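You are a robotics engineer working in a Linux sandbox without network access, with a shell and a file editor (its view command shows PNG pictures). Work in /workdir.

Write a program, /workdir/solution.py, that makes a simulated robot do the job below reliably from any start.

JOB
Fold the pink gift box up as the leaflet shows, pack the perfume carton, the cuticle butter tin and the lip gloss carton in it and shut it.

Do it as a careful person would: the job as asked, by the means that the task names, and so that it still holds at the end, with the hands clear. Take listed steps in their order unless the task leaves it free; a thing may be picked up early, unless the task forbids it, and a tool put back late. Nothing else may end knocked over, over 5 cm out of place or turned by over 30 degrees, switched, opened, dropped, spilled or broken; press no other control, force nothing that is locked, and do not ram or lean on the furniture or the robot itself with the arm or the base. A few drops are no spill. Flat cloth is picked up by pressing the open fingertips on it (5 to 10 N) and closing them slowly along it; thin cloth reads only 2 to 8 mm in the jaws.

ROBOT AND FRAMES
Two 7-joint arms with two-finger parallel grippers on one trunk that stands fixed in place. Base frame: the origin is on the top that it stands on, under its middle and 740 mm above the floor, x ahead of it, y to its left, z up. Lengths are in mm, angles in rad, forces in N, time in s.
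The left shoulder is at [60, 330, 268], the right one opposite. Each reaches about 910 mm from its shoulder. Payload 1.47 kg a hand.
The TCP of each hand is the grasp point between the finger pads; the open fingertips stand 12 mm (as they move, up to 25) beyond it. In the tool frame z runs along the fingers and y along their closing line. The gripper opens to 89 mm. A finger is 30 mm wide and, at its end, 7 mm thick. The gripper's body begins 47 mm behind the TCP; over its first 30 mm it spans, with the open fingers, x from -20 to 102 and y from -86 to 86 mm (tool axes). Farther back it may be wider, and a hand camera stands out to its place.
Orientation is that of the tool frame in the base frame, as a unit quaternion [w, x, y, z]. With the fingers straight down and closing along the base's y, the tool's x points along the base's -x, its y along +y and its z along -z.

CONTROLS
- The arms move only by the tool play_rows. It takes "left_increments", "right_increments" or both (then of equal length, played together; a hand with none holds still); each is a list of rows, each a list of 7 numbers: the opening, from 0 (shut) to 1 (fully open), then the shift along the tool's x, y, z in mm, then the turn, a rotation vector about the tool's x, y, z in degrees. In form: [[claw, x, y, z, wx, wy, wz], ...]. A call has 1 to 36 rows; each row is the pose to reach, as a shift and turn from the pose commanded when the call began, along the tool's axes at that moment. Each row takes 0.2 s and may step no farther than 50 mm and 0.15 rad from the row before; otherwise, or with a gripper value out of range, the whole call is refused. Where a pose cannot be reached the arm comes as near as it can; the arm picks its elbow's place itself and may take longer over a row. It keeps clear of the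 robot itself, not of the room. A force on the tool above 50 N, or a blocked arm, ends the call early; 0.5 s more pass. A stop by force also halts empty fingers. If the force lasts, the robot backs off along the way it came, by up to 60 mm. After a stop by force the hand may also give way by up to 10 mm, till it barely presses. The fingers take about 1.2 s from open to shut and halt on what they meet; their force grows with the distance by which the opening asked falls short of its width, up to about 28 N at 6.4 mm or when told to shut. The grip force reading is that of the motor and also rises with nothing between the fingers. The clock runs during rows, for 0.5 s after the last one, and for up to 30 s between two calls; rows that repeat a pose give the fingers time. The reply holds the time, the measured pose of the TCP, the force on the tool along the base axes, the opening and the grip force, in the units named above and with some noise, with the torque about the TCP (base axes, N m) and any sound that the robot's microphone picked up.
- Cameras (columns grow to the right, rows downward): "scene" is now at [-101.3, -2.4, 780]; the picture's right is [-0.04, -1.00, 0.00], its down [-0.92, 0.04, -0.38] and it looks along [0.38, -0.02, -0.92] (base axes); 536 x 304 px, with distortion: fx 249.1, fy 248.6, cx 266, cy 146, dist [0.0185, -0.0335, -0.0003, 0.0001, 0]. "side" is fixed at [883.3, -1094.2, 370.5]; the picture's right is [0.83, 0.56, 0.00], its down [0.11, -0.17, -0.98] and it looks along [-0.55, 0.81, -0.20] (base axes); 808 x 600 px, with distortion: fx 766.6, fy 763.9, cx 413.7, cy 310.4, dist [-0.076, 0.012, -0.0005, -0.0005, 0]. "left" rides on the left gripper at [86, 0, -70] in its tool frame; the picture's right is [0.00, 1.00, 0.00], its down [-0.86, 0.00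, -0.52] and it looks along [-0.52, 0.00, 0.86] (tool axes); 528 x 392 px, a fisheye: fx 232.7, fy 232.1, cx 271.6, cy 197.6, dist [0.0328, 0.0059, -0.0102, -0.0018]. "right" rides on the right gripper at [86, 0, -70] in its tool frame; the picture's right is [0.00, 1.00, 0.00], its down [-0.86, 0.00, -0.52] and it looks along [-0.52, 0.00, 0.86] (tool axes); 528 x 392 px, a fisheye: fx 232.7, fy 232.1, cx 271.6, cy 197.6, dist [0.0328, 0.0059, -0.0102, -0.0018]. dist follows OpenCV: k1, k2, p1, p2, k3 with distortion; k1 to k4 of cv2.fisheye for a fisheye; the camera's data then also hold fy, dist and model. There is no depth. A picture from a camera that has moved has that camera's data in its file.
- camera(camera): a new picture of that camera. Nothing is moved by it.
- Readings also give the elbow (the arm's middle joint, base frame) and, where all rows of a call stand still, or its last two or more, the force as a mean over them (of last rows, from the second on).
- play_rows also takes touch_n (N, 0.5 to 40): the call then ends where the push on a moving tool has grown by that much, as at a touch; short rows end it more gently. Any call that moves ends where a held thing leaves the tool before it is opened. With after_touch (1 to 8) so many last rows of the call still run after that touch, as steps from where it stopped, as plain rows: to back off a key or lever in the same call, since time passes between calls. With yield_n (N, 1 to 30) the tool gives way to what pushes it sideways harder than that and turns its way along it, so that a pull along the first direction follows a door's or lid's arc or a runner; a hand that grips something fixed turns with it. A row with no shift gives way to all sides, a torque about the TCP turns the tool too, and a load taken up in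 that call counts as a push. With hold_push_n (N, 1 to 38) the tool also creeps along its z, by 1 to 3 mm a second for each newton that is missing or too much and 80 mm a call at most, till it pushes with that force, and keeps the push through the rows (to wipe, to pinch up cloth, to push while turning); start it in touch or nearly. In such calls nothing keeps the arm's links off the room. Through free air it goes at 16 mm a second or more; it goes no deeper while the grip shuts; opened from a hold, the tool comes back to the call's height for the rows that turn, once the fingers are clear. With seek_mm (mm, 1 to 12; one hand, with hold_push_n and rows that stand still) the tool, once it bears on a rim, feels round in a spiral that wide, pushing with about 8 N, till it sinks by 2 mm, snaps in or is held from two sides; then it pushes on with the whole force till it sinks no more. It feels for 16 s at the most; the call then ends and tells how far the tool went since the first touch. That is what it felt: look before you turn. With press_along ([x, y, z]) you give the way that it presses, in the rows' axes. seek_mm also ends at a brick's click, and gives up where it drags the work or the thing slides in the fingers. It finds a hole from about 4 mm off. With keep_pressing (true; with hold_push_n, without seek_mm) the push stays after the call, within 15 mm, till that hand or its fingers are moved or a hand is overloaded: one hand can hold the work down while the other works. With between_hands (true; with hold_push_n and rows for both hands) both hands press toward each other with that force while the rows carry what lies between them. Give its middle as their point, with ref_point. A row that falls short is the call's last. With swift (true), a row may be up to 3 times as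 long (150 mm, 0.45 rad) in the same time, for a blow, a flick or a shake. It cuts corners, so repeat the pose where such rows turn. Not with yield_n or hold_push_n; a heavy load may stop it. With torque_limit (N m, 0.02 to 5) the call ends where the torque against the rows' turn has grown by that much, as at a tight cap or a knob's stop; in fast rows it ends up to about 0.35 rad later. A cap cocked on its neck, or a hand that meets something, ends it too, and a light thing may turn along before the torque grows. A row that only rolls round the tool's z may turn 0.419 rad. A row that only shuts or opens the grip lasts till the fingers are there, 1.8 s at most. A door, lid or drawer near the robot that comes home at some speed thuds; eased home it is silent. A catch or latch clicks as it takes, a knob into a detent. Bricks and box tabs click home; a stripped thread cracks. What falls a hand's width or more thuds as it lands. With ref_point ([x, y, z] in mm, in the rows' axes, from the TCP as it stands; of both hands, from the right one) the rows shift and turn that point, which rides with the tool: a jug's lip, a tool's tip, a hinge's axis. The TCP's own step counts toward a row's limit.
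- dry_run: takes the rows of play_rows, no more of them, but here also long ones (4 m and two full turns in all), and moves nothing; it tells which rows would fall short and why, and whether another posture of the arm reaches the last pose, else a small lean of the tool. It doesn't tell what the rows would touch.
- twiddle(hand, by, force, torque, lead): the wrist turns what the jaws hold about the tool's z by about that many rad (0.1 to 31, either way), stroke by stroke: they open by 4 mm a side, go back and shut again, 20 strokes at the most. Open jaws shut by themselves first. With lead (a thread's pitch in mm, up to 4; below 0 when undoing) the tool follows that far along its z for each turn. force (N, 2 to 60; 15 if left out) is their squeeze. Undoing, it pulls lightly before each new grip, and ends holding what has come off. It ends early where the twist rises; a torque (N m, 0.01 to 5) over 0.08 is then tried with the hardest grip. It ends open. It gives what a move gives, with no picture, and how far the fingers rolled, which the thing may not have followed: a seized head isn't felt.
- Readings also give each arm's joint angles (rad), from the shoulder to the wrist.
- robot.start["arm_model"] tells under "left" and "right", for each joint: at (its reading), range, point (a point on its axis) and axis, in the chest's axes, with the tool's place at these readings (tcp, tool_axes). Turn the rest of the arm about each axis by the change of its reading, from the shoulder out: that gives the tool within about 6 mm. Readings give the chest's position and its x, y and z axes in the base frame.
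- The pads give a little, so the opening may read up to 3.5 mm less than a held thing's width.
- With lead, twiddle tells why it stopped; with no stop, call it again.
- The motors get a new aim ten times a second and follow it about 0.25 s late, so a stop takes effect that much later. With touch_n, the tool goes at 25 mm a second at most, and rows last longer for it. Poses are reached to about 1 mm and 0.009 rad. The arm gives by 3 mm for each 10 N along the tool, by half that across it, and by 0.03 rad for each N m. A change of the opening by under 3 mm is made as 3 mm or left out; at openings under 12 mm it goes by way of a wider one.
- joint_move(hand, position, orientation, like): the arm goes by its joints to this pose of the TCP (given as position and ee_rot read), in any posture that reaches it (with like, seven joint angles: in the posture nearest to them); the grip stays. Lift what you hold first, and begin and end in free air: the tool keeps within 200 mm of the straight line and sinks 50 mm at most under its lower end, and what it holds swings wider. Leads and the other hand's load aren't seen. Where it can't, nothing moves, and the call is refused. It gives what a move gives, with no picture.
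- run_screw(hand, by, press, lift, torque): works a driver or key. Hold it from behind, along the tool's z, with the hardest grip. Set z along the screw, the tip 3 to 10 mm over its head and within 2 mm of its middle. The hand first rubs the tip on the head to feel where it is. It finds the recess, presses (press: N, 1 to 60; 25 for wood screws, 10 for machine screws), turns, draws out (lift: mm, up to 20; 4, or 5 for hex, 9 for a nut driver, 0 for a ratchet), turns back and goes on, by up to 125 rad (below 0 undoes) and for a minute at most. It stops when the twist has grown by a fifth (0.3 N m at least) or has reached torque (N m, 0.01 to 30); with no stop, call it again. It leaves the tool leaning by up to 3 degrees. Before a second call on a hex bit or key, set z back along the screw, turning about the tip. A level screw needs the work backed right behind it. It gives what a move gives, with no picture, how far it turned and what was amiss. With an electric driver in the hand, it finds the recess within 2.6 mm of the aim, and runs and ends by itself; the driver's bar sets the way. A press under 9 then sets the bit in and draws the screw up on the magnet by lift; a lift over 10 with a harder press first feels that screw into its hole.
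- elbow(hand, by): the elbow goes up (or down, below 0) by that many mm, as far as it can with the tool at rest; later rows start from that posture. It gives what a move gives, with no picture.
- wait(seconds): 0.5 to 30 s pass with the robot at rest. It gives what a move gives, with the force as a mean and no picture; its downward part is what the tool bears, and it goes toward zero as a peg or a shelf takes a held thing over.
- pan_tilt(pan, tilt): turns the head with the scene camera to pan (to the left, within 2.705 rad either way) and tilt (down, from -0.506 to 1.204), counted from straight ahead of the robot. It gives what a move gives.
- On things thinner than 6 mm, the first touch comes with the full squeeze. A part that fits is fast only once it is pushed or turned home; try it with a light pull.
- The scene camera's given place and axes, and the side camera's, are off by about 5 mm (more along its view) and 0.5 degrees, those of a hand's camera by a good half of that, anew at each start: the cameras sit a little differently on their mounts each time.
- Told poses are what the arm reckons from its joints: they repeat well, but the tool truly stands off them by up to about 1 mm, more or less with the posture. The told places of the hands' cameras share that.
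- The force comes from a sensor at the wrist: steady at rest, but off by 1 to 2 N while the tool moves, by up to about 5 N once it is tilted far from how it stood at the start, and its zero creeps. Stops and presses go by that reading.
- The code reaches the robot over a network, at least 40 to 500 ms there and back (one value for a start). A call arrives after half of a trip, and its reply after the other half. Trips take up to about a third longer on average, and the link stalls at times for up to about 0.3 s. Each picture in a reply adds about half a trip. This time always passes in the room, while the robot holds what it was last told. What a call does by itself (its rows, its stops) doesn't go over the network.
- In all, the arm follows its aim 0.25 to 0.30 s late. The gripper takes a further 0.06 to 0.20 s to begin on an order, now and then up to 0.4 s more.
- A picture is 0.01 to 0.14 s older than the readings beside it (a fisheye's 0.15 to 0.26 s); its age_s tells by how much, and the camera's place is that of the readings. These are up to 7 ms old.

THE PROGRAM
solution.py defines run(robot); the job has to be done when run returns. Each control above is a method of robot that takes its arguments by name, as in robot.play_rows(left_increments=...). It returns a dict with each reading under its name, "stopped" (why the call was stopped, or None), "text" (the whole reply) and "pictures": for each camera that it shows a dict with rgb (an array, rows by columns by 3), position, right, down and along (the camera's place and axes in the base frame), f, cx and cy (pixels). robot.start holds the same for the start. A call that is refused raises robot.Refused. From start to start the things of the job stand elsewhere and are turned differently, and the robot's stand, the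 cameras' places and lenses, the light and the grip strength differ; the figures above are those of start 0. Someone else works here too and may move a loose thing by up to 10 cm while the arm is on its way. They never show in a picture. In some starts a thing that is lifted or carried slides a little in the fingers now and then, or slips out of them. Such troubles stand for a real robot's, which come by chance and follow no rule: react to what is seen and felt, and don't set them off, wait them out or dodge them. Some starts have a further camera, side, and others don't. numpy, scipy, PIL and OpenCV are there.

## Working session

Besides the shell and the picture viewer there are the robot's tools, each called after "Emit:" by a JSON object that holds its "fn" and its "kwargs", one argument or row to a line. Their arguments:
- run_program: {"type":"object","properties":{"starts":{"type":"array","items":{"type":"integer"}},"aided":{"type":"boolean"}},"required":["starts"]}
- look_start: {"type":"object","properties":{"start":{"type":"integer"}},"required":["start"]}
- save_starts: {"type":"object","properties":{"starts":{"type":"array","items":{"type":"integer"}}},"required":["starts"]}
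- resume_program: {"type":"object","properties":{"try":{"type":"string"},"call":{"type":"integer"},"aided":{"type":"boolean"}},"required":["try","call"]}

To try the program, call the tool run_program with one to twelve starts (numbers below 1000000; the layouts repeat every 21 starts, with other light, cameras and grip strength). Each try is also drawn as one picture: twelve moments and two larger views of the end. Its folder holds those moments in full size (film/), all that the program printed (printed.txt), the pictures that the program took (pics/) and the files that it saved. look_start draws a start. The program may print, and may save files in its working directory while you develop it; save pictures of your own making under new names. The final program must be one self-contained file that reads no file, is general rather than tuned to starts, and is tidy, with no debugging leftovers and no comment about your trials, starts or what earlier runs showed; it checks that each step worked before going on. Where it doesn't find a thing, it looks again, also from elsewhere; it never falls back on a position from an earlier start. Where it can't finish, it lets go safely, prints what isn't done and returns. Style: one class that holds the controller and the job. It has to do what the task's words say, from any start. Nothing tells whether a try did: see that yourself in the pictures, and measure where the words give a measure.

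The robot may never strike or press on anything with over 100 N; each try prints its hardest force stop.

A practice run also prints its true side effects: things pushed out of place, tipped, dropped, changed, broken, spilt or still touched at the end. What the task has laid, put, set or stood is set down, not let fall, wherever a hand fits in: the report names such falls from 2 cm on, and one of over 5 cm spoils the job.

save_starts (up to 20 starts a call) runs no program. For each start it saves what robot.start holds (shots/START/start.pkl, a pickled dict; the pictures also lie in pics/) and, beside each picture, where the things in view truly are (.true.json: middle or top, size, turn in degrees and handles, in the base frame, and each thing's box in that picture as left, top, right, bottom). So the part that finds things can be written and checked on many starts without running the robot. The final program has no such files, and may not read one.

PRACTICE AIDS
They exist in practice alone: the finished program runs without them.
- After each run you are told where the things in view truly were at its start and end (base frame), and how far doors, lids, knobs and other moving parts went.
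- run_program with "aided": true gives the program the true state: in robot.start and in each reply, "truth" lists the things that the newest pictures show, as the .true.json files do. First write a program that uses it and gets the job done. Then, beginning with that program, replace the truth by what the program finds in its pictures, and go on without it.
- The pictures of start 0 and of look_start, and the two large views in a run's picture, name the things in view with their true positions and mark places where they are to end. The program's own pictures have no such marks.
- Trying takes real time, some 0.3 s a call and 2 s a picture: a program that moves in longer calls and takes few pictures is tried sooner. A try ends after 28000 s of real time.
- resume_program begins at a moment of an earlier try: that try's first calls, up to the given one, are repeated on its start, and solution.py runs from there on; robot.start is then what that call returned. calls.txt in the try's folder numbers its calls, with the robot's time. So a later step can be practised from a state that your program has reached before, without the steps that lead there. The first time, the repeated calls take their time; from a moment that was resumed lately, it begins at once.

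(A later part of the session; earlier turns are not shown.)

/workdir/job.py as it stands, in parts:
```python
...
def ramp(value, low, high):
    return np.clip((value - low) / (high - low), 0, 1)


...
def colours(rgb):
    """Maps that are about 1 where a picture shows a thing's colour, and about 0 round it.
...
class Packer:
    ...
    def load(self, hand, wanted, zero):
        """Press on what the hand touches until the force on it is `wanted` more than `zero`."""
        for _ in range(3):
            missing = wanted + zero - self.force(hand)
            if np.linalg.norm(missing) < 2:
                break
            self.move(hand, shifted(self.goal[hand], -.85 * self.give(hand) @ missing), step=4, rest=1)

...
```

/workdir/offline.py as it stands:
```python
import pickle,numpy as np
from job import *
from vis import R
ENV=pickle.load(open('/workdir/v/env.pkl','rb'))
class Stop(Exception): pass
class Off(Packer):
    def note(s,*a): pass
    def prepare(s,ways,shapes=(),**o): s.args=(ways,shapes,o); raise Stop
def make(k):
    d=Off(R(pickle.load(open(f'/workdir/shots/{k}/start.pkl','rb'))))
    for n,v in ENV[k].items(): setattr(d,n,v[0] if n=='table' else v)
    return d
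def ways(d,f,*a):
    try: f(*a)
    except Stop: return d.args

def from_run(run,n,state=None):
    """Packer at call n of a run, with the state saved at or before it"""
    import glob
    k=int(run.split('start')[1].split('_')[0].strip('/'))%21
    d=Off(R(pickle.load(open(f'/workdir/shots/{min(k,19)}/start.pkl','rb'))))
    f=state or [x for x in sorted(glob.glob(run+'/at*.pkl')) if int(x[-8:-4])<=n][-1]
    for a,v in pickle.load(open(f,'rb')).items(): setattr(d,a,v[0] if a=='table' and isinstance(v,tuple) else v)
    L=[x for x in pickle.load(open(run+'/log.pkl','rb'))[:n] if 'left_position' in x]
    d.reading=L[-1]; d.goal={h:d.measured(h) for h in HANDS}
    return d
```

View /workdir/v/a.png

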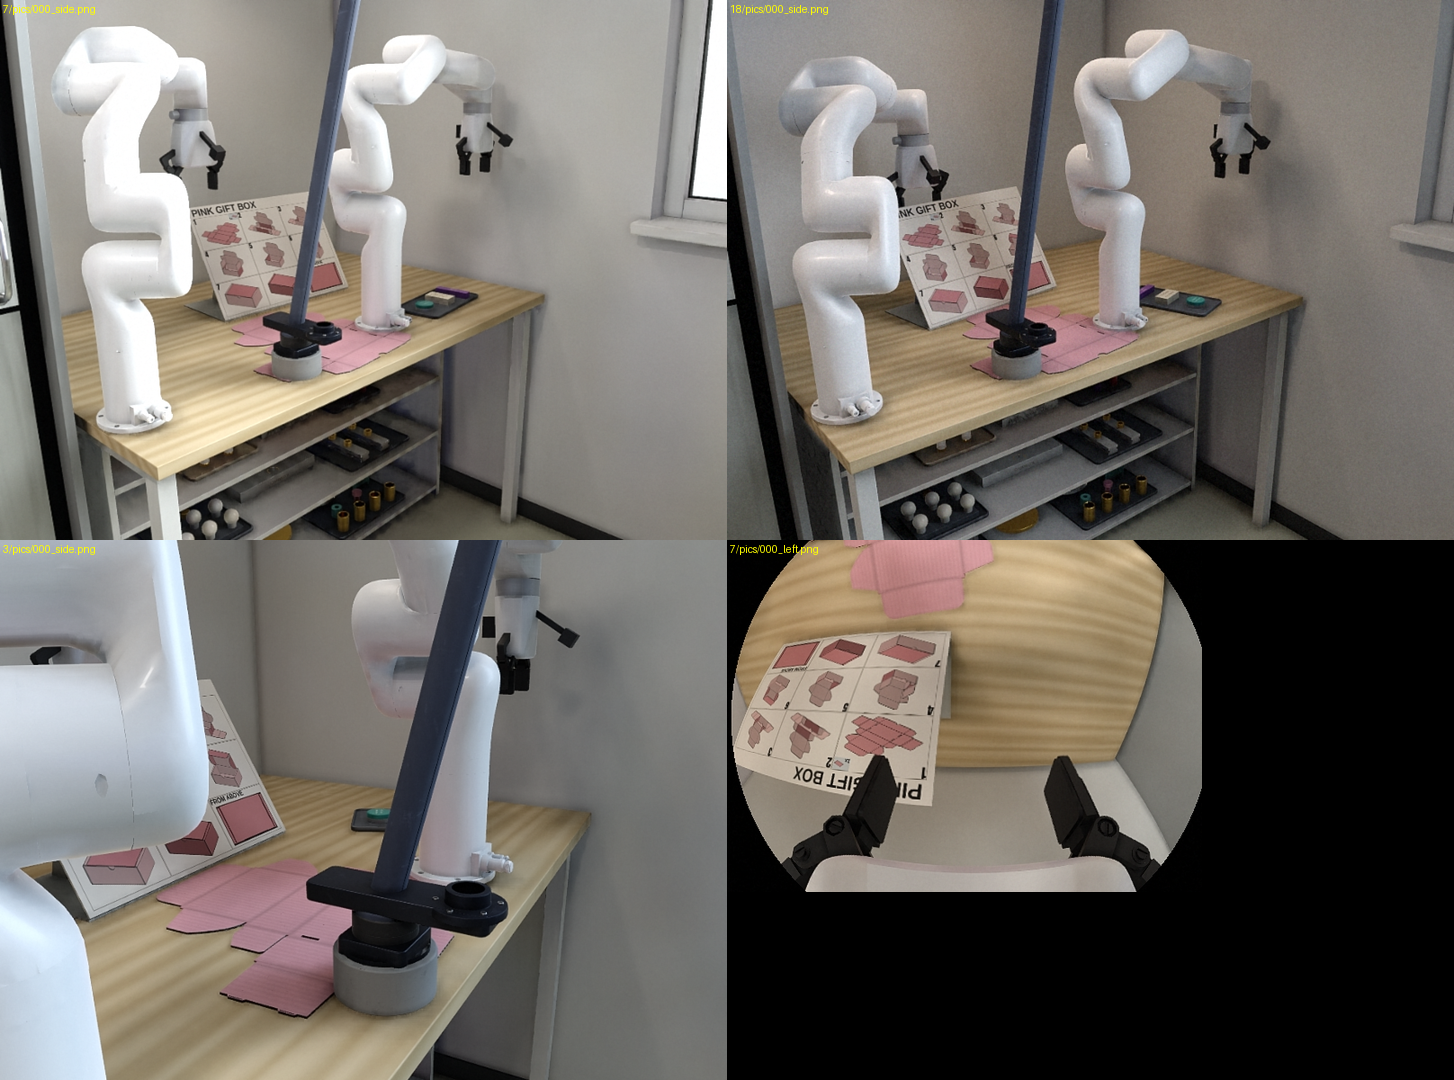

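```bash
cd /workdir && grep -E "survey|drag|look " runs/072_start33/full.txt | sed 's/\[[0-9]*\/[0-9]*\]//; s/\. \+/ /g; s/\.\]/]/g; s/\[ \+/[/g; s/\(\.[0-9]\)[0-9]\+/\1/g; s/err.*//; s/look [0-9] [0-9.]*//' | cut -d' ' -f2- | head -64 | tr '\n' ' ' | sed 's/drag/\n/g' | cut -c1-120; (time python dry.py 12) 2>&1 | head -3
```

```text
* survey [1.0, 0.6, 0.5] [582.6 -97.9 316.5] [163.4 -384.4  344.7] [111.4 -563.3  117.7] [124 -152 288] *  [119 -155 -71
 0.3 right [0 160 0] [-38.3  92.4   0 ] 0   [81 -67 -65]   
 0.3 right [114 130 0] [0 0 0] -22   [115 -1 -90]   
 0.3 right [-114 130 0] [0 0 0] -30   [75 51 -113]   
 0.2 right [-114 130 0] [0 0 0] -15   [64 84 -124]   
 0.1 right [-114 130 0] [0 0 0] 22   [82 25 -105]   
 0.1 right [0 160 0] [50.8 21 0 ] 0   [147 50 -102]   
 0.3 right [-114 130 0] [0 0 0] -22   [123 97 -120]   
 0.1 right [0 160 0] [-0 -55 0] 0   [127 46 -123]   
 0.3 right [-114 130 0] [0 0 0] -37   [121 124 -149]   
 0.1 right [-114 130 0] [0 0 0] 37   [123 18 -116]   
 0.2 right [-114 42 0] [0 0 0] -30   [94 56 -138]   
 0.2 right [-114 130 0] [0 0 0] -30   [104 118 -159]   
 0.1 right [-114 42 0] [0 0 0] 15   [104 84 -145]   
 0.1 right [-114 130 0] [0 0 0] 37   [105 0 -118]   
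 0.4 right [-114 42 0] [0 0 0] -45   [71 48 -144]   
 0.1 right [-114 130 0] [0 0 0] -30   [90 109 -166]   
 0.2 right [-114 130 0] [0 0 0] -8   [99 128 -173]   
 0.2 right [-114 130 0] [0 0 0] 22   [64 67 -151]   
 0.1 right [-114 130 0] [0 0 0] -8   [67 84 -157]   
 0.2 right [-114 42 0] [0 0 0] 30   [75 25 -133]   
 0.5 right [0 160 0] [70.7 70.7  0 ] 0   [148 85 -128]   
 0.2 right [-114 130 0] [0 0 0] -30   [149 150 -151]   
 0.1 right [0 160 0] [-0 -100 0] 0   [149 150 -151]   
 0.1 right [-114 130 0] [0 0 0] 30   [141 75 -129]   
 0.1 right [0 160 0] [-21 -50.8   0 ] 0   [126 29 -132]   
 0.3 right [-114 42 0] [0 0 0] -45   [111 75 -155]   
 0.3 right [-114 130 0] [0 0 0] -22   [127 116 -170]   
 0.2 right [-114 130 0] [0 0 0] 30   [93 41 -144]   
 0.1 right [-114 130 0] [0 0 0] -37   [117 113 -170]   
 0.2 right [-114 -42 0] [0 0 0] 22   [140 82 -152]   
 0.3 right [-114 130 0] [0 0 0] -30   [140 82 -152]  
12 F:ddddttd0.5r[230. -12. 19.] T:c0.1r[240. 120. -180.] B:c1.4r[200.  60. -165.] f+:c0.1r[440.  40. -180.] b+:c0.2r[480.  40. -180.] f-:c0.2l[380.  40. -180.] b-:c0.8l[340.  40. -165.] L:0.2l R:c2.4r[240. -180.  90.] tip:c0.1r[260. -100.  75.] L:c0.0l[340. 20. 15.] R:c1.1l[200. 20. 15.] CT:c0.2r[280. -100. -15.] W:c0.5l[260. 100. -30.] W:c0.9r[240. -260.  90.] S:c0.7l[260. -100. -180.] P:0.0l

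real	2m42.022s
```

```bash
cd /workdir && cat src/d_see.py | head -190; for s in 21 24 31 36 29 28 33 27; do grep survey runs/072_start$s/full.txt | sed 's/\. \+/ /g; s/\.\]/]/g; s/\[ \+/[/g' | cut -c1-150; python - <<E
import pickle,numpy as np
e=pickle.load(open('/workdir/v/env.pkl','rb'))[$s%21]; print('      ',$s,np.round(e['table'][0]),np.round(e['leaflet']),np.round(e['tray']))
E
done
```

```text
    # ---- Seeing

    def mounted(self, view, mounts):
        """A view with its camera shifted and turned on its mount."""
        axes = np.column_stack([view[key] for key in ('right', 'down', 'along')])
        shift, swing = mounts.reshape(-1, 2, 3)[CAMERAS.index(view['name'])]
        return {**view, 'position': view['told'] + axes @ shift,
                'axes': axes @ Rotation.from_rotvec(np.radians(swing)).as_matrix()}

    def blinds(self, camera, poses):
        """Balls round the parts of the robot that may hide things from a camera."""
        arms = [self.posture(hand, pose)[0][16 * (hand == camera):] for hand, pose in poses.items()]
        return np.vstack([POST[:None if camera in HANDS else 9], *arms])

    def view(self, camera, picture=None):
        picture = picture or self.call('camera', camera=camera)['pictures'][camera]
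        balls = self.blinds(camera, {hand: self.measured(hand) for hand in HANDS})
        return self.mounted({**picture, 'name': camera, 'told': np.array(picture['position']),
                             'maps': colours(picture['rgb']), 'balls': balls}, self.mounts)

    @staticmethod
    def slopes(shape, frames, state):
        """How a shape's rims move with each number of its state."""
        here = rim(shape, frames(state))
        return np.array([(rim(shape, frames(state + .1 * step)) - here) * 10 for step in np.eye(len(state))])

    def sight_lines(self, view, shape, frames, slopes):
        """The points of an outline that a camera has in sight, the way across it at each, how far they move that
        way with the shape's state and the cameras' mounts, and the size of a pixel there."""
        on, points, across = contour(shape, frames, view['position'])
        seen = in_sight(view, points)
        if shape is not BLANK and self.locked:
            seen &= ~covers(BLANK, box_frames(self.box_state()), view['position'], points - view['position'], .98)
        points, across, rays = points[seen], across[seen], points[seen] - view['position']
        mounts = np.zeros((len(points), len(CAMERAS), 6))
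        mounts[:, CAMERAS.index(view['name'])] = -np.c_[across @ view['axes'], np.radians(np.cross(rays, across)) @ view['axes']]
        rates = np.c_[dot(slopes[:, on][:, seen], across).T, mounts.reshape(len(points), 6 * len(CAMERAS))]
        return points, across, rates, np.linalg.norm(rays, axis=1) / view['f']

    def fit(self, views, shape, frames, colour, state, doubt, expected=None):
        """Adjust the state of a shape until its outline lies on the edges of a colour in the pictures.

        `expected` and `doubt` are the mean and the spread of what was known before.
        """
        count = len(state)
        expected = np.r_[state if expected is None else expected, self.mounts]
        state = np.r_[state, self.mounts]
        known = np.linalg.inv(block_diag(np.diag(np.square(doubt)), self.mount_doubt))
        for span in (16, 12, 8, 6, 4, 4, 4):
            now, slopes = frames(state[:count]), self.slopes(shape, frames, state[:count])
            rows = []
            for view in (self.mounted(view, state[count:]) for view in views):
                points, across, rates, pixel = self.sight_lines(view, shape, now, slopes)
                offsets, clear = find_edges(view, colour, points, across, span) if len(points) else (pixel, pixel)
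                rows.append(np.c_[rates, offsets * pixel, clear, np.hypot(pixel * max(span / 3, EDGE_NOISE), MODEL_NOISE)])
            latest, rows = len(rows[-1]), np.vstack(rows)
            rates, (offsets, clear, noise), step = rows[:, :-3], rows[:, -3:].T, np.zeros(len(state))
            for scale in (3, 2, 1.3, 1, 1):
                weights = clear / (1 + ((offsets - rates @ step) / scale / noise) ** 2) ** 2 / noise ** 2
                covariance = np.linalg.inv(known + rates.T * weights @ rates)
                step = covariance @ (rates.T @ (weights * offsets) + known @ (expected - state))
            state = state + step
        found = (clear > .5) & (abs(offsets - rates @ step) < noise)
        return Fit(state[:count], state[count:], covariance, found.sum() / (len(found) + 4),
                   found[len(found) - latest:].sum() / (latest + 4), len(found))

    def viewpoints(self, hand, centre):
        """Poses of a hand, beginning with the one that it has, from which its camera may see a spot on the table."""
        poses = [self.goal[hand]]
        for bearing, (out, height, lean), roll in itertools.product(
                range(0, 360, 30), ((50, 200, 0), (70, 320, 0), (170, 270, 10), (260, 230, 25), (150, 430, 0), (280, 400, 15)),
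                (-70, 0, 70)):
            away = np.array([cos(bearing), sin(bearing), 0])
            R = aim((cos(bearing + roll), sin(bearing + roll)), away * lean)
            poses.append(Pose(centre * [1, 1, 0] + away * out + Z * height - R @ self.lenses[hand]['position'], R, poses[0].o))
        return poses

    def best_view(self, shape, frames, state, covariance, wanted, taken):
        """Go where a hand's camera best brings the doubt about a shape down to what is wanted, and take a picture."""
        now, slopes, known = frames(state), self.slopes(shape, frames, state), np.linalg.inv(covariance)
        options = []
        for hand in set(HANDS) - self.busy:
            poses, lens = self.viewpoints(hand, rim(shape, now).mean(0)), self.lenses[hand]
            stack = self.stack(poses)
            costs, balls = self.arm_cost(hand, stack)
            costs += shortfall(self.gap(balls[:, :-4], self.card(10)), 45, 15)
            costs += .3 + np.linalg.norm(stack.p - stack.p[0], axis=1) / 800 + (1 - stack.R[:, :, 0] @ stack.R[0, :, 0]) / 8
            costs[0] = 0
            for k in np.argsort(costs)[:90]:
                eye = poses[k].p + poses[k].R @ lens['position']
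                if costs[k] > 3 or any(view['name'] == hand and np.linalg.norm(view['told'] - eye) < 70 for view in taken):
                    continue
                view = {**lens, 'position': eye, 'axes': poses[k].R @ lens['axes'],
                        'balls': self.blinds(hand, {hand: poses[k], OTHER[hand]: self.goal[OTHER[hand]]})}
                *_, rates, pixel = self.sight_lines(view, shape, now, slopes)
                after = np.linalg.inv(known + rates.T * (.5 / np.hypot(pixel * EDGE_NOISE, MODEL_NOISE) ** 2) @ rates)
                excess = np.log(np.maximum(np.sqrt(np.diag(after)) / wanted, .8) / .8).sum()
                options.append((excess + .5 * costs[k], k, hand, poses[k]))
        for _, k, hand, pose in sorted(options, key=lambda option: option[:3])[:4]:
            with contextlib.suppress(Blocked):
                if k:
                    self.travel(hand, pose)
                return self.view(hand)
        return self.view('scene')

    def scan_creases(self, views, state, expected, doubt):
        """Try all angles for the creases in much doubt, and keep those at which the box covers the most pink."""
        sights, centre = [], rim(BLANK, box_frames(state)).mean(0)
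        for view in views:
            ahead = unit(centre - view['position'])
            right = unit(np.cross(ahead, view['axes'][:, 1]))
            points = centre + grid(*[np.sinh(np.linspace(-1.5, 1.5, 70)) * 170] * 2) @ [right, np.cross(ahead, right), Z]
            points = points[in_sight(view, points)]
            if len(points):
                score = (2 * ramp(view['maps']['pink'], .25, .55) - 1) * view['maps']['lit']
                sights.append((view['position'], points - view['position'], sample(score, project(view, points[None]))[0]))

        def merit(trial):
            frames = box_frames(trial)
            return (sum(score[covers(BLANK, frames, eye, rays)].sum() for eye, rays, score in sights)
                    - 6 * np.log1p(((trial - expected) / doubt) ** 2).sum())
        loose = [k for k in range(3, len(state)) if doubt[k] >= 8]
        for k in loose * min(len(loose), 2):
            angles = np.r_[state[k], expected[k], np.arange(-32, 113, 8)]
            state = max((np.where(np.arange(len(state)) == k, angle, state) for angle in angles), key=merit)
        return state

    def box_state(self):
        return np.r_[self.place, [self.folds[name] for name in CREASES]]

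    def expect(self, changes):
        """Note the angle to which each of some creases is being brought, and by how much it may miss that."""
        for name, (angle, doubt) in changes.items():
            self.folds[name] = self.folds[name] if angle is None else angle
            self.doubts[name] = max(doubt, self.doubts.get(name, 0))

    def play_in(self, crease):
        """By how much a crease may move while it is left alone."""
        firm = self.locked and crease in ('front', 'back') or crease[1] in self.locked and crease[0] != 'wing'
        return .2 if firm or abs(self.folds[crease]) < 3 else 1.5

    def look(self, within=.7, calibrate=False):
        """Find the box's place and the creases that are in doubt, from as many viewpoints as that takes.

        While the blank is flat, its pictures also tell how the cameras sit on their mounts.
        """
        expected = state = self.box_state()
        doubt = np.r_[30, 30, 15, [self.doubts.get(name, self.play_in(name)) for name in CREASES]]
        wanted = np.r_[within, within, within / 2, np.where(doubt[3:] > 4, 1.5, np.inf),
                       np.tile([.7, .7, .7, .15, .15, .15], 2) if calibrate else [np.inf] * 12, [np.inf] * 6]
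        covariance, views = block_diag(np.diag(doubt ** 2), self.mount_doubt), []

        def attempt(pictures, anew):
            place = self.search_box(pictures, state, 150, state[2] + np.arange(-48, 49, 6))[0] if anew else state[:3]
            mean = np.r_[place, expected[3:]]
            start = self.scan_creases(pictures, np.r_[place, state[3:]], mean, doubt)
            return pictures, self.fit(pictures, BLANK, box_frames, 'pink', start, doubt, mean)
        for _ in range(8):
            views.append(self.best_view(BLANK, box_frames, state, covariance, wanted, views))
            fits = [attempt(views, False)]
            if fits[0][1].latest < .6:  # The box may have been moved, even since the picture before.
                fits += [attempt(views[first:], True) for first in {0, len(views) - 1}]
            kept, fit = max(fits, key=lambda option: option[1].latest + .15 * (len(option[0]) == len(views)))
            self.note('view', views[-1]['name'], fit)
            if fit.share > .45:
                gain = np.log(np.maximum(np.diag(covariance) / wanted ** 2, 1)
                              / np.maximum(np.diag(fit.covariance) / wanted ** 2, 1)).sum()
                views, state, covariance = kept, fit.state, fit.covariance
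                self.place = state[:3]
                settled = (np.diag(covariance) < wanted ** 2).all() and len(views) > (doubt[3:].max() >= 8)
                if fit.latest > .5 and (settled or gain < .5 and len(views) > 2):
                    break
        if fit.share <= .45:
            raise Failed('the box cannot be made out')
        self.note('looked', views, expected, doubt, fit)
        self.folds.update(zip(CREASES, state[3:]))
        self.doubts = {}
        if abs(state[3:]).max() < 1:
            self.mounts, self.mount_doubt = fit.mounts, covariance[len(state):, len(state):]

    def find_table(self, views):
        """The table's top is the rectangle that holds the most wood and the least of the room. The blank lies in front."""
        line = np.arange(-1100, 1101, 10.)
        plane = grid(line, line)
        total, count = np.zeros((2, len(plane)))
        for view in views:
            seen, pixels = in_sight(view, plane), project(view, plane).reshape(len(line), -1, 2)
            top = np.maximum(view['maps']['wood'], ramp(view['maps']['pink'], .4, .7))
            total += seen * (sample(top, pixels).ravel() - .5)
            count += seen
#10 [12/2]* survey [1.02, 1.22, 0.93] [-40 -140 90] [-96.5 -180.7   83.8] [247.3 236.3  84.3] [204 -208 90]
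       21 [ -63. -128.   88.] [-100. -181.   83.] [241. 230.  84.]
#10 [13/3]* survey [0.93, 1.11, 1.29] [340 -150 270] [387 -169.4  271.2] [213.8 -553.4   25.8] [100 -136 270]
       24 [ 340. -160.  270.] [ 385. -170.  271.] [ 214. -550.  206.]
#10 [12/2]* survey [0.99, 1.13, 0.9] [-56.6  14.1  45 ] [-98.1  30.2  49.9] [391 87.1  18.6] [116 -128 84]
       31 [-57.  14.  45.] [-99.  31.  51.] [381.  81. 198.]
#10 [11/2]* survey [1.05, 1.08, 0.72] [-50 -130 90] [-98.7 -118.4   97.1] [127.5 193.8  -0.6] [204 -128 102]
       36 [ -30. -140.   90.] [ -96. -111.   98.] [121. 189. 180.]
#10 [12/3]* survey [1.01, 1.21, 0.79] [-110 110 90] [-135.1   96.9   88.6] [130.2 492.3  19.5] [164 48 72]
       29 [-105.  136.   92.] [-139.   97.   88.] [128. 495.  19.]
#10 [13/3]* survey [0.98, 1.1, 1.16] [290 -210 270] [344.7 -295 267.3] [61.4 -562.4   96.3] [44 -168 276]
       28 [ 290. -235.  270.] [ 343. -297.  267.] [  56. -556.  -84.]
#10 [14/2]* survey [1.03, 0.63, 0.58] [582.6 -97.9 316.5] [163.4 -384.4  344.7] [111.4 -563.3  117.7] [124 -152 288]
       33 [ 338. -174.  269.] [ 369. -239.  253.] [ 108. -560.  118.]
#10 [13/2]* survey [0.9, 1.14, 0.73] [-56.6  14.1  45 ] [-90.6  28 44.7] [444 51.5  52.3] [140 -144 72]
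       27 [-49.   8.  44.] [-89.  29.  44.] [434.  50. 232.]
```

```bash
cd /workdir && cat src/a_bb_vision.py
```

```text
def ramp(value, low, high):
    return np.clip((value - low) / (high - low), 0, 1)


def blur(image, width):
    return cv2.GaussianBlur(image, (0, 0), width)


def colours(rgb):
    """Maps that are about 1 where a picture shows a thing's colour, and about 0 round it.

    Tints are measured from those of the wood and of the grey things in the same picture, whatever the light.
    """
    r, g, b = np.moveaxis(np.log(blur(rgb.astype(np.float32), .7) + 4), -1, 0)
    pink, yellow = .92 * r - 1.3 * g + .38 * b, .38 * r + .54 * g - .92 * b
    bright = g > min(3.7, np.median(g))
    wooden = bright & (yellow > np.percentile(yellow[bright], 82))
    pink, light = pink - np.median(pink[wooden]), g - np.median(g[wooden])
    yellow = yellow - np.percentile(yellow[bright & (abs(pink) < .07)], 8)
    lit, plain = ramp(light, -1.9, -1.5), ramp(abs(pink), .16, .08)
    maps = {
        'lit': lit,
        'pink': pink / .25 * lit,
        'wood': ramp(yellow + 2.5 * np.minimum(pink, 0), .08, .2) * plain * lit,
        'grey': 1 - yellow / .25,
        'perfume carton': ramp(light, -.4, .15) * ramp(yellow, 0, .07) * ramp(yellow, .31, .22) * plain,
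        'cuticle butter tin': ramp(-pink, .1, .4),
        'lip gloss carton': np.minimum(ramp(-yellow - pink / 4, 0, .09), ramp(pink, .03, .17)),
    }
    return {name: image.astype(np.float32) for name, image in maps.items()}


def project(view, points):
    """Pixels at which a camera sees points of the base frame. Those out of its sight come to lie off the picture."""
    x, y, z = np.moveaxis((points - view['position']) @ view['axes'], -1, 0)
    aside, k = np.hypot(x, y) + 1e-9, view['dist']
    angle = np.arctan2(aside, z)
    if view['model'] == 'fisheye':
        radius = angle * np.polyval([k[3], k[2], k[1], k[0], 1], angle ** 2)
    else:
        radius = np.tan(np.minimum(angle, 1))
        radius = radius * np.polyval([k[4], k[1], k[0], 1], radius ** 2)
    pixels = np.stack([view['cx'] + view['f'] * radius * x / aside, view['cy'] + view['fy'] * radius * y / aside], -1)
    return np.where((angle < (1.04 if view['model'] == 'fisheye' else .92))[..., None], pixels, -9)


def sample(image, pixels):
    """Values of an image at a table of pixels; zero off the picture."""
    return cv2.remap(image, pixels.astype(np.float32), None, cv2.INTER_LINEAR)


def rectangle(length, width, corner=0.):
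    """Outline of a rectangle with round corners."""
    return [(np.sign(cos(quarter)) * (length / 2 - corner) + corner * cos(quarter + by),
             np.sign(sin(quarter)) * (width / 2 - corner) + corner * sin(quarter + by))
            for quarter in (45, 135, 225, 315) for by in ((-45, -22.5, 0, 22.5, 45) if corner else (0,))]


def grid(xs, ys, z=0.):
    return np.array([(x, y, z) for x in xs for y in ys], float)


def solid(outlines, thickness, spacing):
    """Plates with these outlines: points along their rims, the way out at each, and the plate that each is on."""
    rims = []
    for plate, outline in enumerate(outlines):
        corners = np.c_[outline, np.full(len(outline), thickness / 2)]
        for start, end in zip(corners, np.roll(corners, -1, 0)):
            out = unit(np.cross(end - start, Z))
            count = round(np.linalg.norm(end - start) / spacing)
            rims += [(start + (end - start) * (k + .5) / count, out * np.sign(out @ (start - corners.mean(0))), plate)
                     for k in range(count)]
    return Solid(thickness, *map(np.array, zip(*rims)))


def rim(shape, frames):
    R, t = frames
    return np.einsum('nij,nj->ni', R[shape.plates], shape.points) + t[shape.plates]


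def covers(shape, frames, eye, rays, length=np.inf):
    """Which rays from `eye` meet a shape within so many times their length."""
    met = np.zeros(len(rays), bool)
    for plate, (R, t) in enumerate(zip(*frames)):
        start, ways = (eye - t) @ R, rays @ R + 1e-9
        far = (shape.thickness / 2 - start[2]) / ways[:, 2]
        own = shape.plates == plate
        beyond = (start + ways * far[:, None]) @ shape.outs[own].T - dot(shape.points[own], shape.outs[own])
        met |= (far > 0) & (far < length) & (beyond.max(1) < .5)
    return met


def contour(shape, frames, eye):
    """The outline of a shape's faces as seen from `eye`: which rim points are on it, where, and the way across it."""
    R, middle = frames[0][shape.plates], rim(shape, frames)
    out, up, rays = np.einsum('nij,nj->ni', R, shape.outs), R[:, :, 2], unit(middle - eye)
    facing = dot(rays, up)
    below = (facing > 0) != (dot(rays, out) < 0) * (shape.thickness > CARD)
    points = middle + up * np.where(below, -.5, .5)[:, None] * shape.thickness
    across = unit(np.cross(rays, np.cross(up, out)))
    across *= np.sign(dot(across, out))[:, None]
    on = abs(facing) > .12
    for far in (3, 8):
        on &= ~covers(shape, frames, eye, points + far * across - eye)
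    return on, points[on], across[on]


def hidden(eye, points, balls):
    """Which points lie behind one of the balls."""
    rays, centres = points - eye, balls[:, :3] - eye
    along = unit(rays) @ centres.T
    return ((dot(centres, centres) - along ** 2 < balls[:, 3] ** 2) & (along > 0)
            & (along < np.linalg.norm(rays, axis=1)[:, None])).any(1)


def in_sight(view, points):
    """Which points are in a camera's picture and not behind the robot."""
    column, row = project(view, points).T
    aside = abs(column - view['cx'])
    last = view['cy'] * 2 - 12 if view['name'] == 'scene' else np.where(aside > 175, 320, 222)
    return (row > 10) & (row < last) & (aside < view['cx'] - 20) & ~hidden(view['position'], points, view['balls'])


def find_edges(view, colour, points, across, span):
    """By how many pixels the edge of a colour lies out across an expected outline, and how clear it is."""
    steps, rows = np.arange(-span - 8, span + 9), np.arange(len(points))
    pixel = np.linalg.norm(points - view['position'], axis=1)[:, None, None] / view['f']
    pixels = project(view, points[:, None] + across[:, None] * pixel * steps[:, None])
    values, lit = (sample(view['maps'][name], pixels) for name in (colour, 'lit'))

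    def mean(profile, first, last):
        return np.mean([profile[:, 8 + k:9 + k + 2 * span] for k in range(first, last + 1)], 0)
    within, without = mean(values, -4, -2), mean(values, 2, 4)
    slope = np.minimum(mean(values, -2, -1), 1.2) - mean(values, 1, 2)
    clear = np.minimum(np.minimum(within, 1) - without, 1)
    if colour not in PRESENTS:
        clear *= (mean(lit, 4, 8) > .8) & (mean(lit, -7, -3) > .8)
    best = (clear + .5 * slope - .25 * (steps[8:-8] / span) ** 2).argmax(1)
    share = (mean(values, -2, 2) - mean(values, 3, 4)) / np.maximum(mean(values, -4, -3) - mean(values, 3, 4), .2)
    return steps[best + 8] + np.clip(5 * share[rows, best] - 2.5, -1.5, 1.5), ramp(clear[rows, best], .25, .5)


def search(views, marks, centre, distance, yaws, cell):
    """Place within `distance` of `centre` at which a thing's marks agree best with the pictures, and how well.

    Each set of marks has points of the thing, a function that scores a picture's colours from -1 to 1, and a weight.
    """
    cells = int(distance / cell)
    margin = int(max(np.linalg.norm(points[:, :2], axis=1).max() for points, *_ in marks) / cell) + 2
    line = np.arange(-cells - margin, cells + margin + 1) * cell
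    plane = np.stack(np.meshgrid(line + centre[0], line + centre[1], 0., indexing='ij'), -1)[:, :, 0]
    totals = np.zeros((len(yaws), 2 * cells + 1, 2 * cells + 1), np.float32)
    for points, score, weight in marks:
        levels = np.round(points[:, 2] / cell) * cell
        images = [score(view['maps']) for view in views]
        for level in np.unique(levels):
            chosen = points[levels == level]
            seen = np.array([sample(image, project(view, plane + Z * chosen[:, 2].mean())) for view, image in zip(views, images)])
            mean = seen.sum(0) / np.maximum(np.minimum(2 * abs(seen), 1).sum(0), 1) * weight / len(points)
            for total, yaw in zip(totals, yaws):
                for i, j in np.round(spread(chosen, (0, 0, yaw))[:, :2] / cell).astype(int) + margin:
                    total += mean[i:i + 2 * cells + 1, j:j + 2 * cells + 1]
    k, i, j = np.unravel_index(totals.argmax(), totals.shape)
    return np.array([centre[0] + (i - cells) * cell, centre[1] + (j - cells) * cell, yaws[k]], float), totals.max()


def box_frames(state):
    """Turns and shifts of all panels, for a state made of the box's place and its crease angles."""
    frames = panel_frames(dict(zip(CREASES, state[3:])))
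    return (turn(Z, state[2]) @ np.array([frames[name][0] for name in PANELS]),
            spread(np.array([frames[name][1] for name in PANELS]), state[:3]))


def lying(height=0., slope=0.):
    """Function that gives the frame of a single plate for its place."""
    return lambda place: ((turn(Z, place[2]) @ turn(X, slope))[None], np.array([[place[0], place[1], height]]))


def present_shape(present):
    """The coloured part of a present, and the function that gives its frame."""
    outline = rectangle(present.length, present.width, present.width / 2 * (present.length == present.width))
    return solid([outline], present.shown, 5), lying(4 + present.height - present.shown)


BLANK = solid([outline for *_, outline in PANELS.values()], CARD, 9)
```

```bash
cd /workdir && sed -n 190,300p src/d_see.py; cat vis.py; python - <<'E'
import pickle,numpy as np,cv2,sys
sys.path.insert(0,'/workdir')
from job import *
V=pickle.load(open('/workdir/runs/072_start33/surveyviews.pkl','rb'))
rows=[]
for v in V:
    m=colours(v['rgb']); a=v['rgb'][:,:,::-1]; b=np.clip(np.dstack([m['grey']*0,m['wood'],ramp(m['pink'],.4,.7)])*255,0,255).astype(np.uint8)
    im=np.vstack([a,b]); rows.append(cv2.resize(im,(400,480))); print(v['name'])
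while len(rows)%4: rows.append(rows[0]*0)
cv2.imwrite('/workdir/v/a.png',np.vstack([np.hstack(rows[i:i+4]) for i in range(0,len(rows),4)]))
E
```

```text
            count += seen
        scores = (total / np.maximum(count, 1)).reshape(len(line), -1).astype(np.float32)
        options, window = [], [np.clip(size / 20 + .5 - abs(np.arange(-65, 66)), 0, 1) for size in TABLE]
        for yaw in np.arange(0, 180, .75):
            turned = plane @ turn(Z, yaw).T
            sums = cv2.sepFilter2D(sample(scores, (turned[:, 1::-1].reshape(len(line), -1, 2) - line[0]) / 10), -1,
                                   *window[::-1], borderType=cv2.BORDER_CONSTANT)
            options.append((sums.max(), *turned[sums.argmax(), :2], yaw))
        self.table = np.array(max(options)[1:])
        self.table[2] += 180 * (self.local(self.place * [1, 1, 0], self.table)[1] > 0)

    def find_leaflet(self, views):
        """The leaflet is a leaning board with pink drawings on white that faces the table's front."""
        width, depth, height = LEAFLET
        slope, length = np.degrees(np.arctan2(height, depth)), np.hypot(depth, height)

        def drawings(maps):
            ink = ramp(maps['pink'], .3, .7)
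            return np.minimum(blur(ink, 5), blur((1 - ink) * (1 - maps['wood']) * maps['lit'], 5)) * 4 - maps['wood']
        board = grid(np.linspace(-.47, .47, 12) * width, np.linspace(.04, .8, 8) * length) @ turn(X, slope).T
        around = np.vstack([grid(np.linspace(-.5, .5, 12) * width, [-12]),
                            grid([-width / 2 - 15, width / 2 + 15], np.linspace(0, 200, 6)) @ turn(X, slope).T])
        marks = [(board, drawings, 1), (around, lambda maps: maps['wood'], .4)]
        found, score = search(views, marks, self.table, TABLE[0] / 2, self.table[2] + np.arange(-30, 31, 3), 10)
        shape = solid([np.array(rectangle(width, length)) + [0, length / 2]], 1, 12)
        self.leaflet = self.fit(views, shape, lying(0, slope), 'grey', found, (12, 12, 3)).state
        return score

    def find_tray(self, views):
        """The tray is a grey oblong on the wood, with teal and purple on it."""
        def colourful(maps):
            return blur(ramp(np.maximum(maps['cuticle butter tin'], maps['lip gloss carton']), .4, .8), 2)
        length, width = TRAY
        face = grid(np.linspace(-.45, .45, 8) * length, np.linspace(-.43, .43, 4) * width, 8)
        around = solid([rectangle(length + 28, width + 28)], 0, 25).points
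        marks = [(face, lambda maps: -maps['wood'] - ramp(maps['pink'], .4, .7) * ramp(maps['lip gloss carton'], .4, .2), 2),
                 (around, lambda maps: maps['wood'], 1), (grid(np.linspace(-.42, .42, 15) * length, [0], 20), colourful, 1)]
        found, score = search(views, marks, self.table, TABLE[0] / 2 + 60, np.arange(0, 180, 6), 8)
        shape = solid([rectangle(length, width, 16)], 10, 10)
        self.tray = self.fit(views, shape, lying(), 'grey', found, (10, 10, 5)).state
        return score

    def find_room(self, views):
        """Find the table, the leaflet and the tray. Returns how well the last two were seen."""
        self.find_table([view for view in views if view['name'] == 'scene'])
        return self.find_leaflet(views), self.find_tray(views)

    def search_box(self, views, centre, distance, yaws):
        def pink(maps):
            return ramp(maps['pink'], .25, .55) - maps['wood']
        frames = box_frames(np.r_[0, 0, 0, [self.folds[name] for name in CREASES]])
        within = rim(BLANK._replace(points=BLANK.points - 8 * BLANK.outs), frames)[::2]
        around = rim(BLANK._replace(points=BLANK.points + 10 * BLANK.outs), frames)
        around = around[(around[:, 2] < 9) & ~covers(BLANK, frames, Z * 1e4, around - Z * 1e4)][::2]
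        marks = [(within, pink, 1), (around, lambda maps: -pink(maps), len(around) / len(within))]
        return search(views, marks[:1 + (len(around) > 0)], centre, distance, yaws, 8)

    def sight(self, name, view, centre, distance):
        """Whether a picture has a present's colour within a distance of `centre`. If its outline is clear, note its place."""
        def colour(maps):
            return 2 * maps[name] - 1
        present = PRESENTS[name]
        shape, frames = present_shape(present)
        top = shape.points[::2] * [1, 1, 0] + Z * (4 + present.height)
        marks = [(np.vstack([top - 4 * shape.outs[::2], top * [.5, .3, 1]]), colour, 1),
                 (top + 9 * shape.outs[::2], lambda maps: -colour(maps), .7)]
        yaws = np.arange(0, 180, 180 if present.length == present.width else 6)
        found, score = search([view], marks, centre, distance, yaws, 3)
        fit = self.fit([view], shape, frames, name, found, (4, 4, 4))
        self.note('sight', name, score, fit, view)
        if score > 1.3 and fit.share > .45:
            self.presents[name] = fit.state
        return score > .7

    def locate(self, name):
        """Look for a present where it should be, then on the tray, in the box and between the two, then all round."""
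        shape, frames = present_shape(PRESENTS[name])
        covariance = block_diag(np.diag([400., 400, 100]), self.mount_doubt)
        wanted, taken = np.r_[.6, .6, [np.inf] * 19], []
        last, between = self.hints.get(name, self.tray), (self.tray + self.place) / 2
        around = [between + shift for shift in grid((-220, 220), (-220, 220))]
        for place in (last, last, self.tray, self.place, between, *around):
            taken.append(self.best_view(shape, frames, place, covariance, wanted, taken))
            for other in PRESENTS:
                self.sight(other, taken[-1], place, 220)
            if name in self.presents:
                return
        raise Failed(f'the {name} cannot be found')

    def survey(self):
        """Find the table, the leaflet, the tray and the blank. If one is not seen, the arms move and look again."""
        views = [self.view(camera, self.reading['pictures'][camera]) for camera in CAMERAS]
        for attempt in range(4):
            for pan in np.radians([-140, -70, 0, 70, 140]):
                self.call('pan_tilt', pan=pan, tilt=1.2)
                views.append(self.view('scene'))
            self.place, score = self.search_box(views, (100, 0), 560, np.arange(0, 360, 6))
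            scores = [score, *self.find_room(views)]
            self.note('survey', scores, views)
            if np.all(np.greater(scores, (.55, .25, .45))):
                break
            for hand in HANDS:
                self.stand_aside(hand, self.posture(OTHER[hand], self.goal[OTHER[hand]])[0], shun=self.goal[hand].p)
                views.append(self.view(hand))
        else:
            raise Failed('the blank, the leaflet or the tray of presents cannot be found')
        self.place = self.fit(views, BLANK, box_frames, 'pink', self.box_state(), [20, 20, 8] + [.1] * len(CREASES)).state[:3]
        self.call('pan_tilt', pan=float(np.radians(heading(self.place - [-160, 0, 0]))), tilt=1.1)
        self.look(calibrate=True)
        self.find_room([self.mounted(view, self.mounts) for view in views])

import numpy as np,cv2,pickle
from job import *
class R:
    class Refused(Exception): pass
    def __init__(s,st): s.start=st
def draw(im,view,P,col,s=1,r=0):
    for p in project(view,P):
        if p[0]>=0: cv2.circle(im,(int(round((p[0]+.5)*s-.5)),int(round((p[1]+.5)*s-.5))),r,col,-1)
left
right
scene
scene
scene
scene
scene
scene
```

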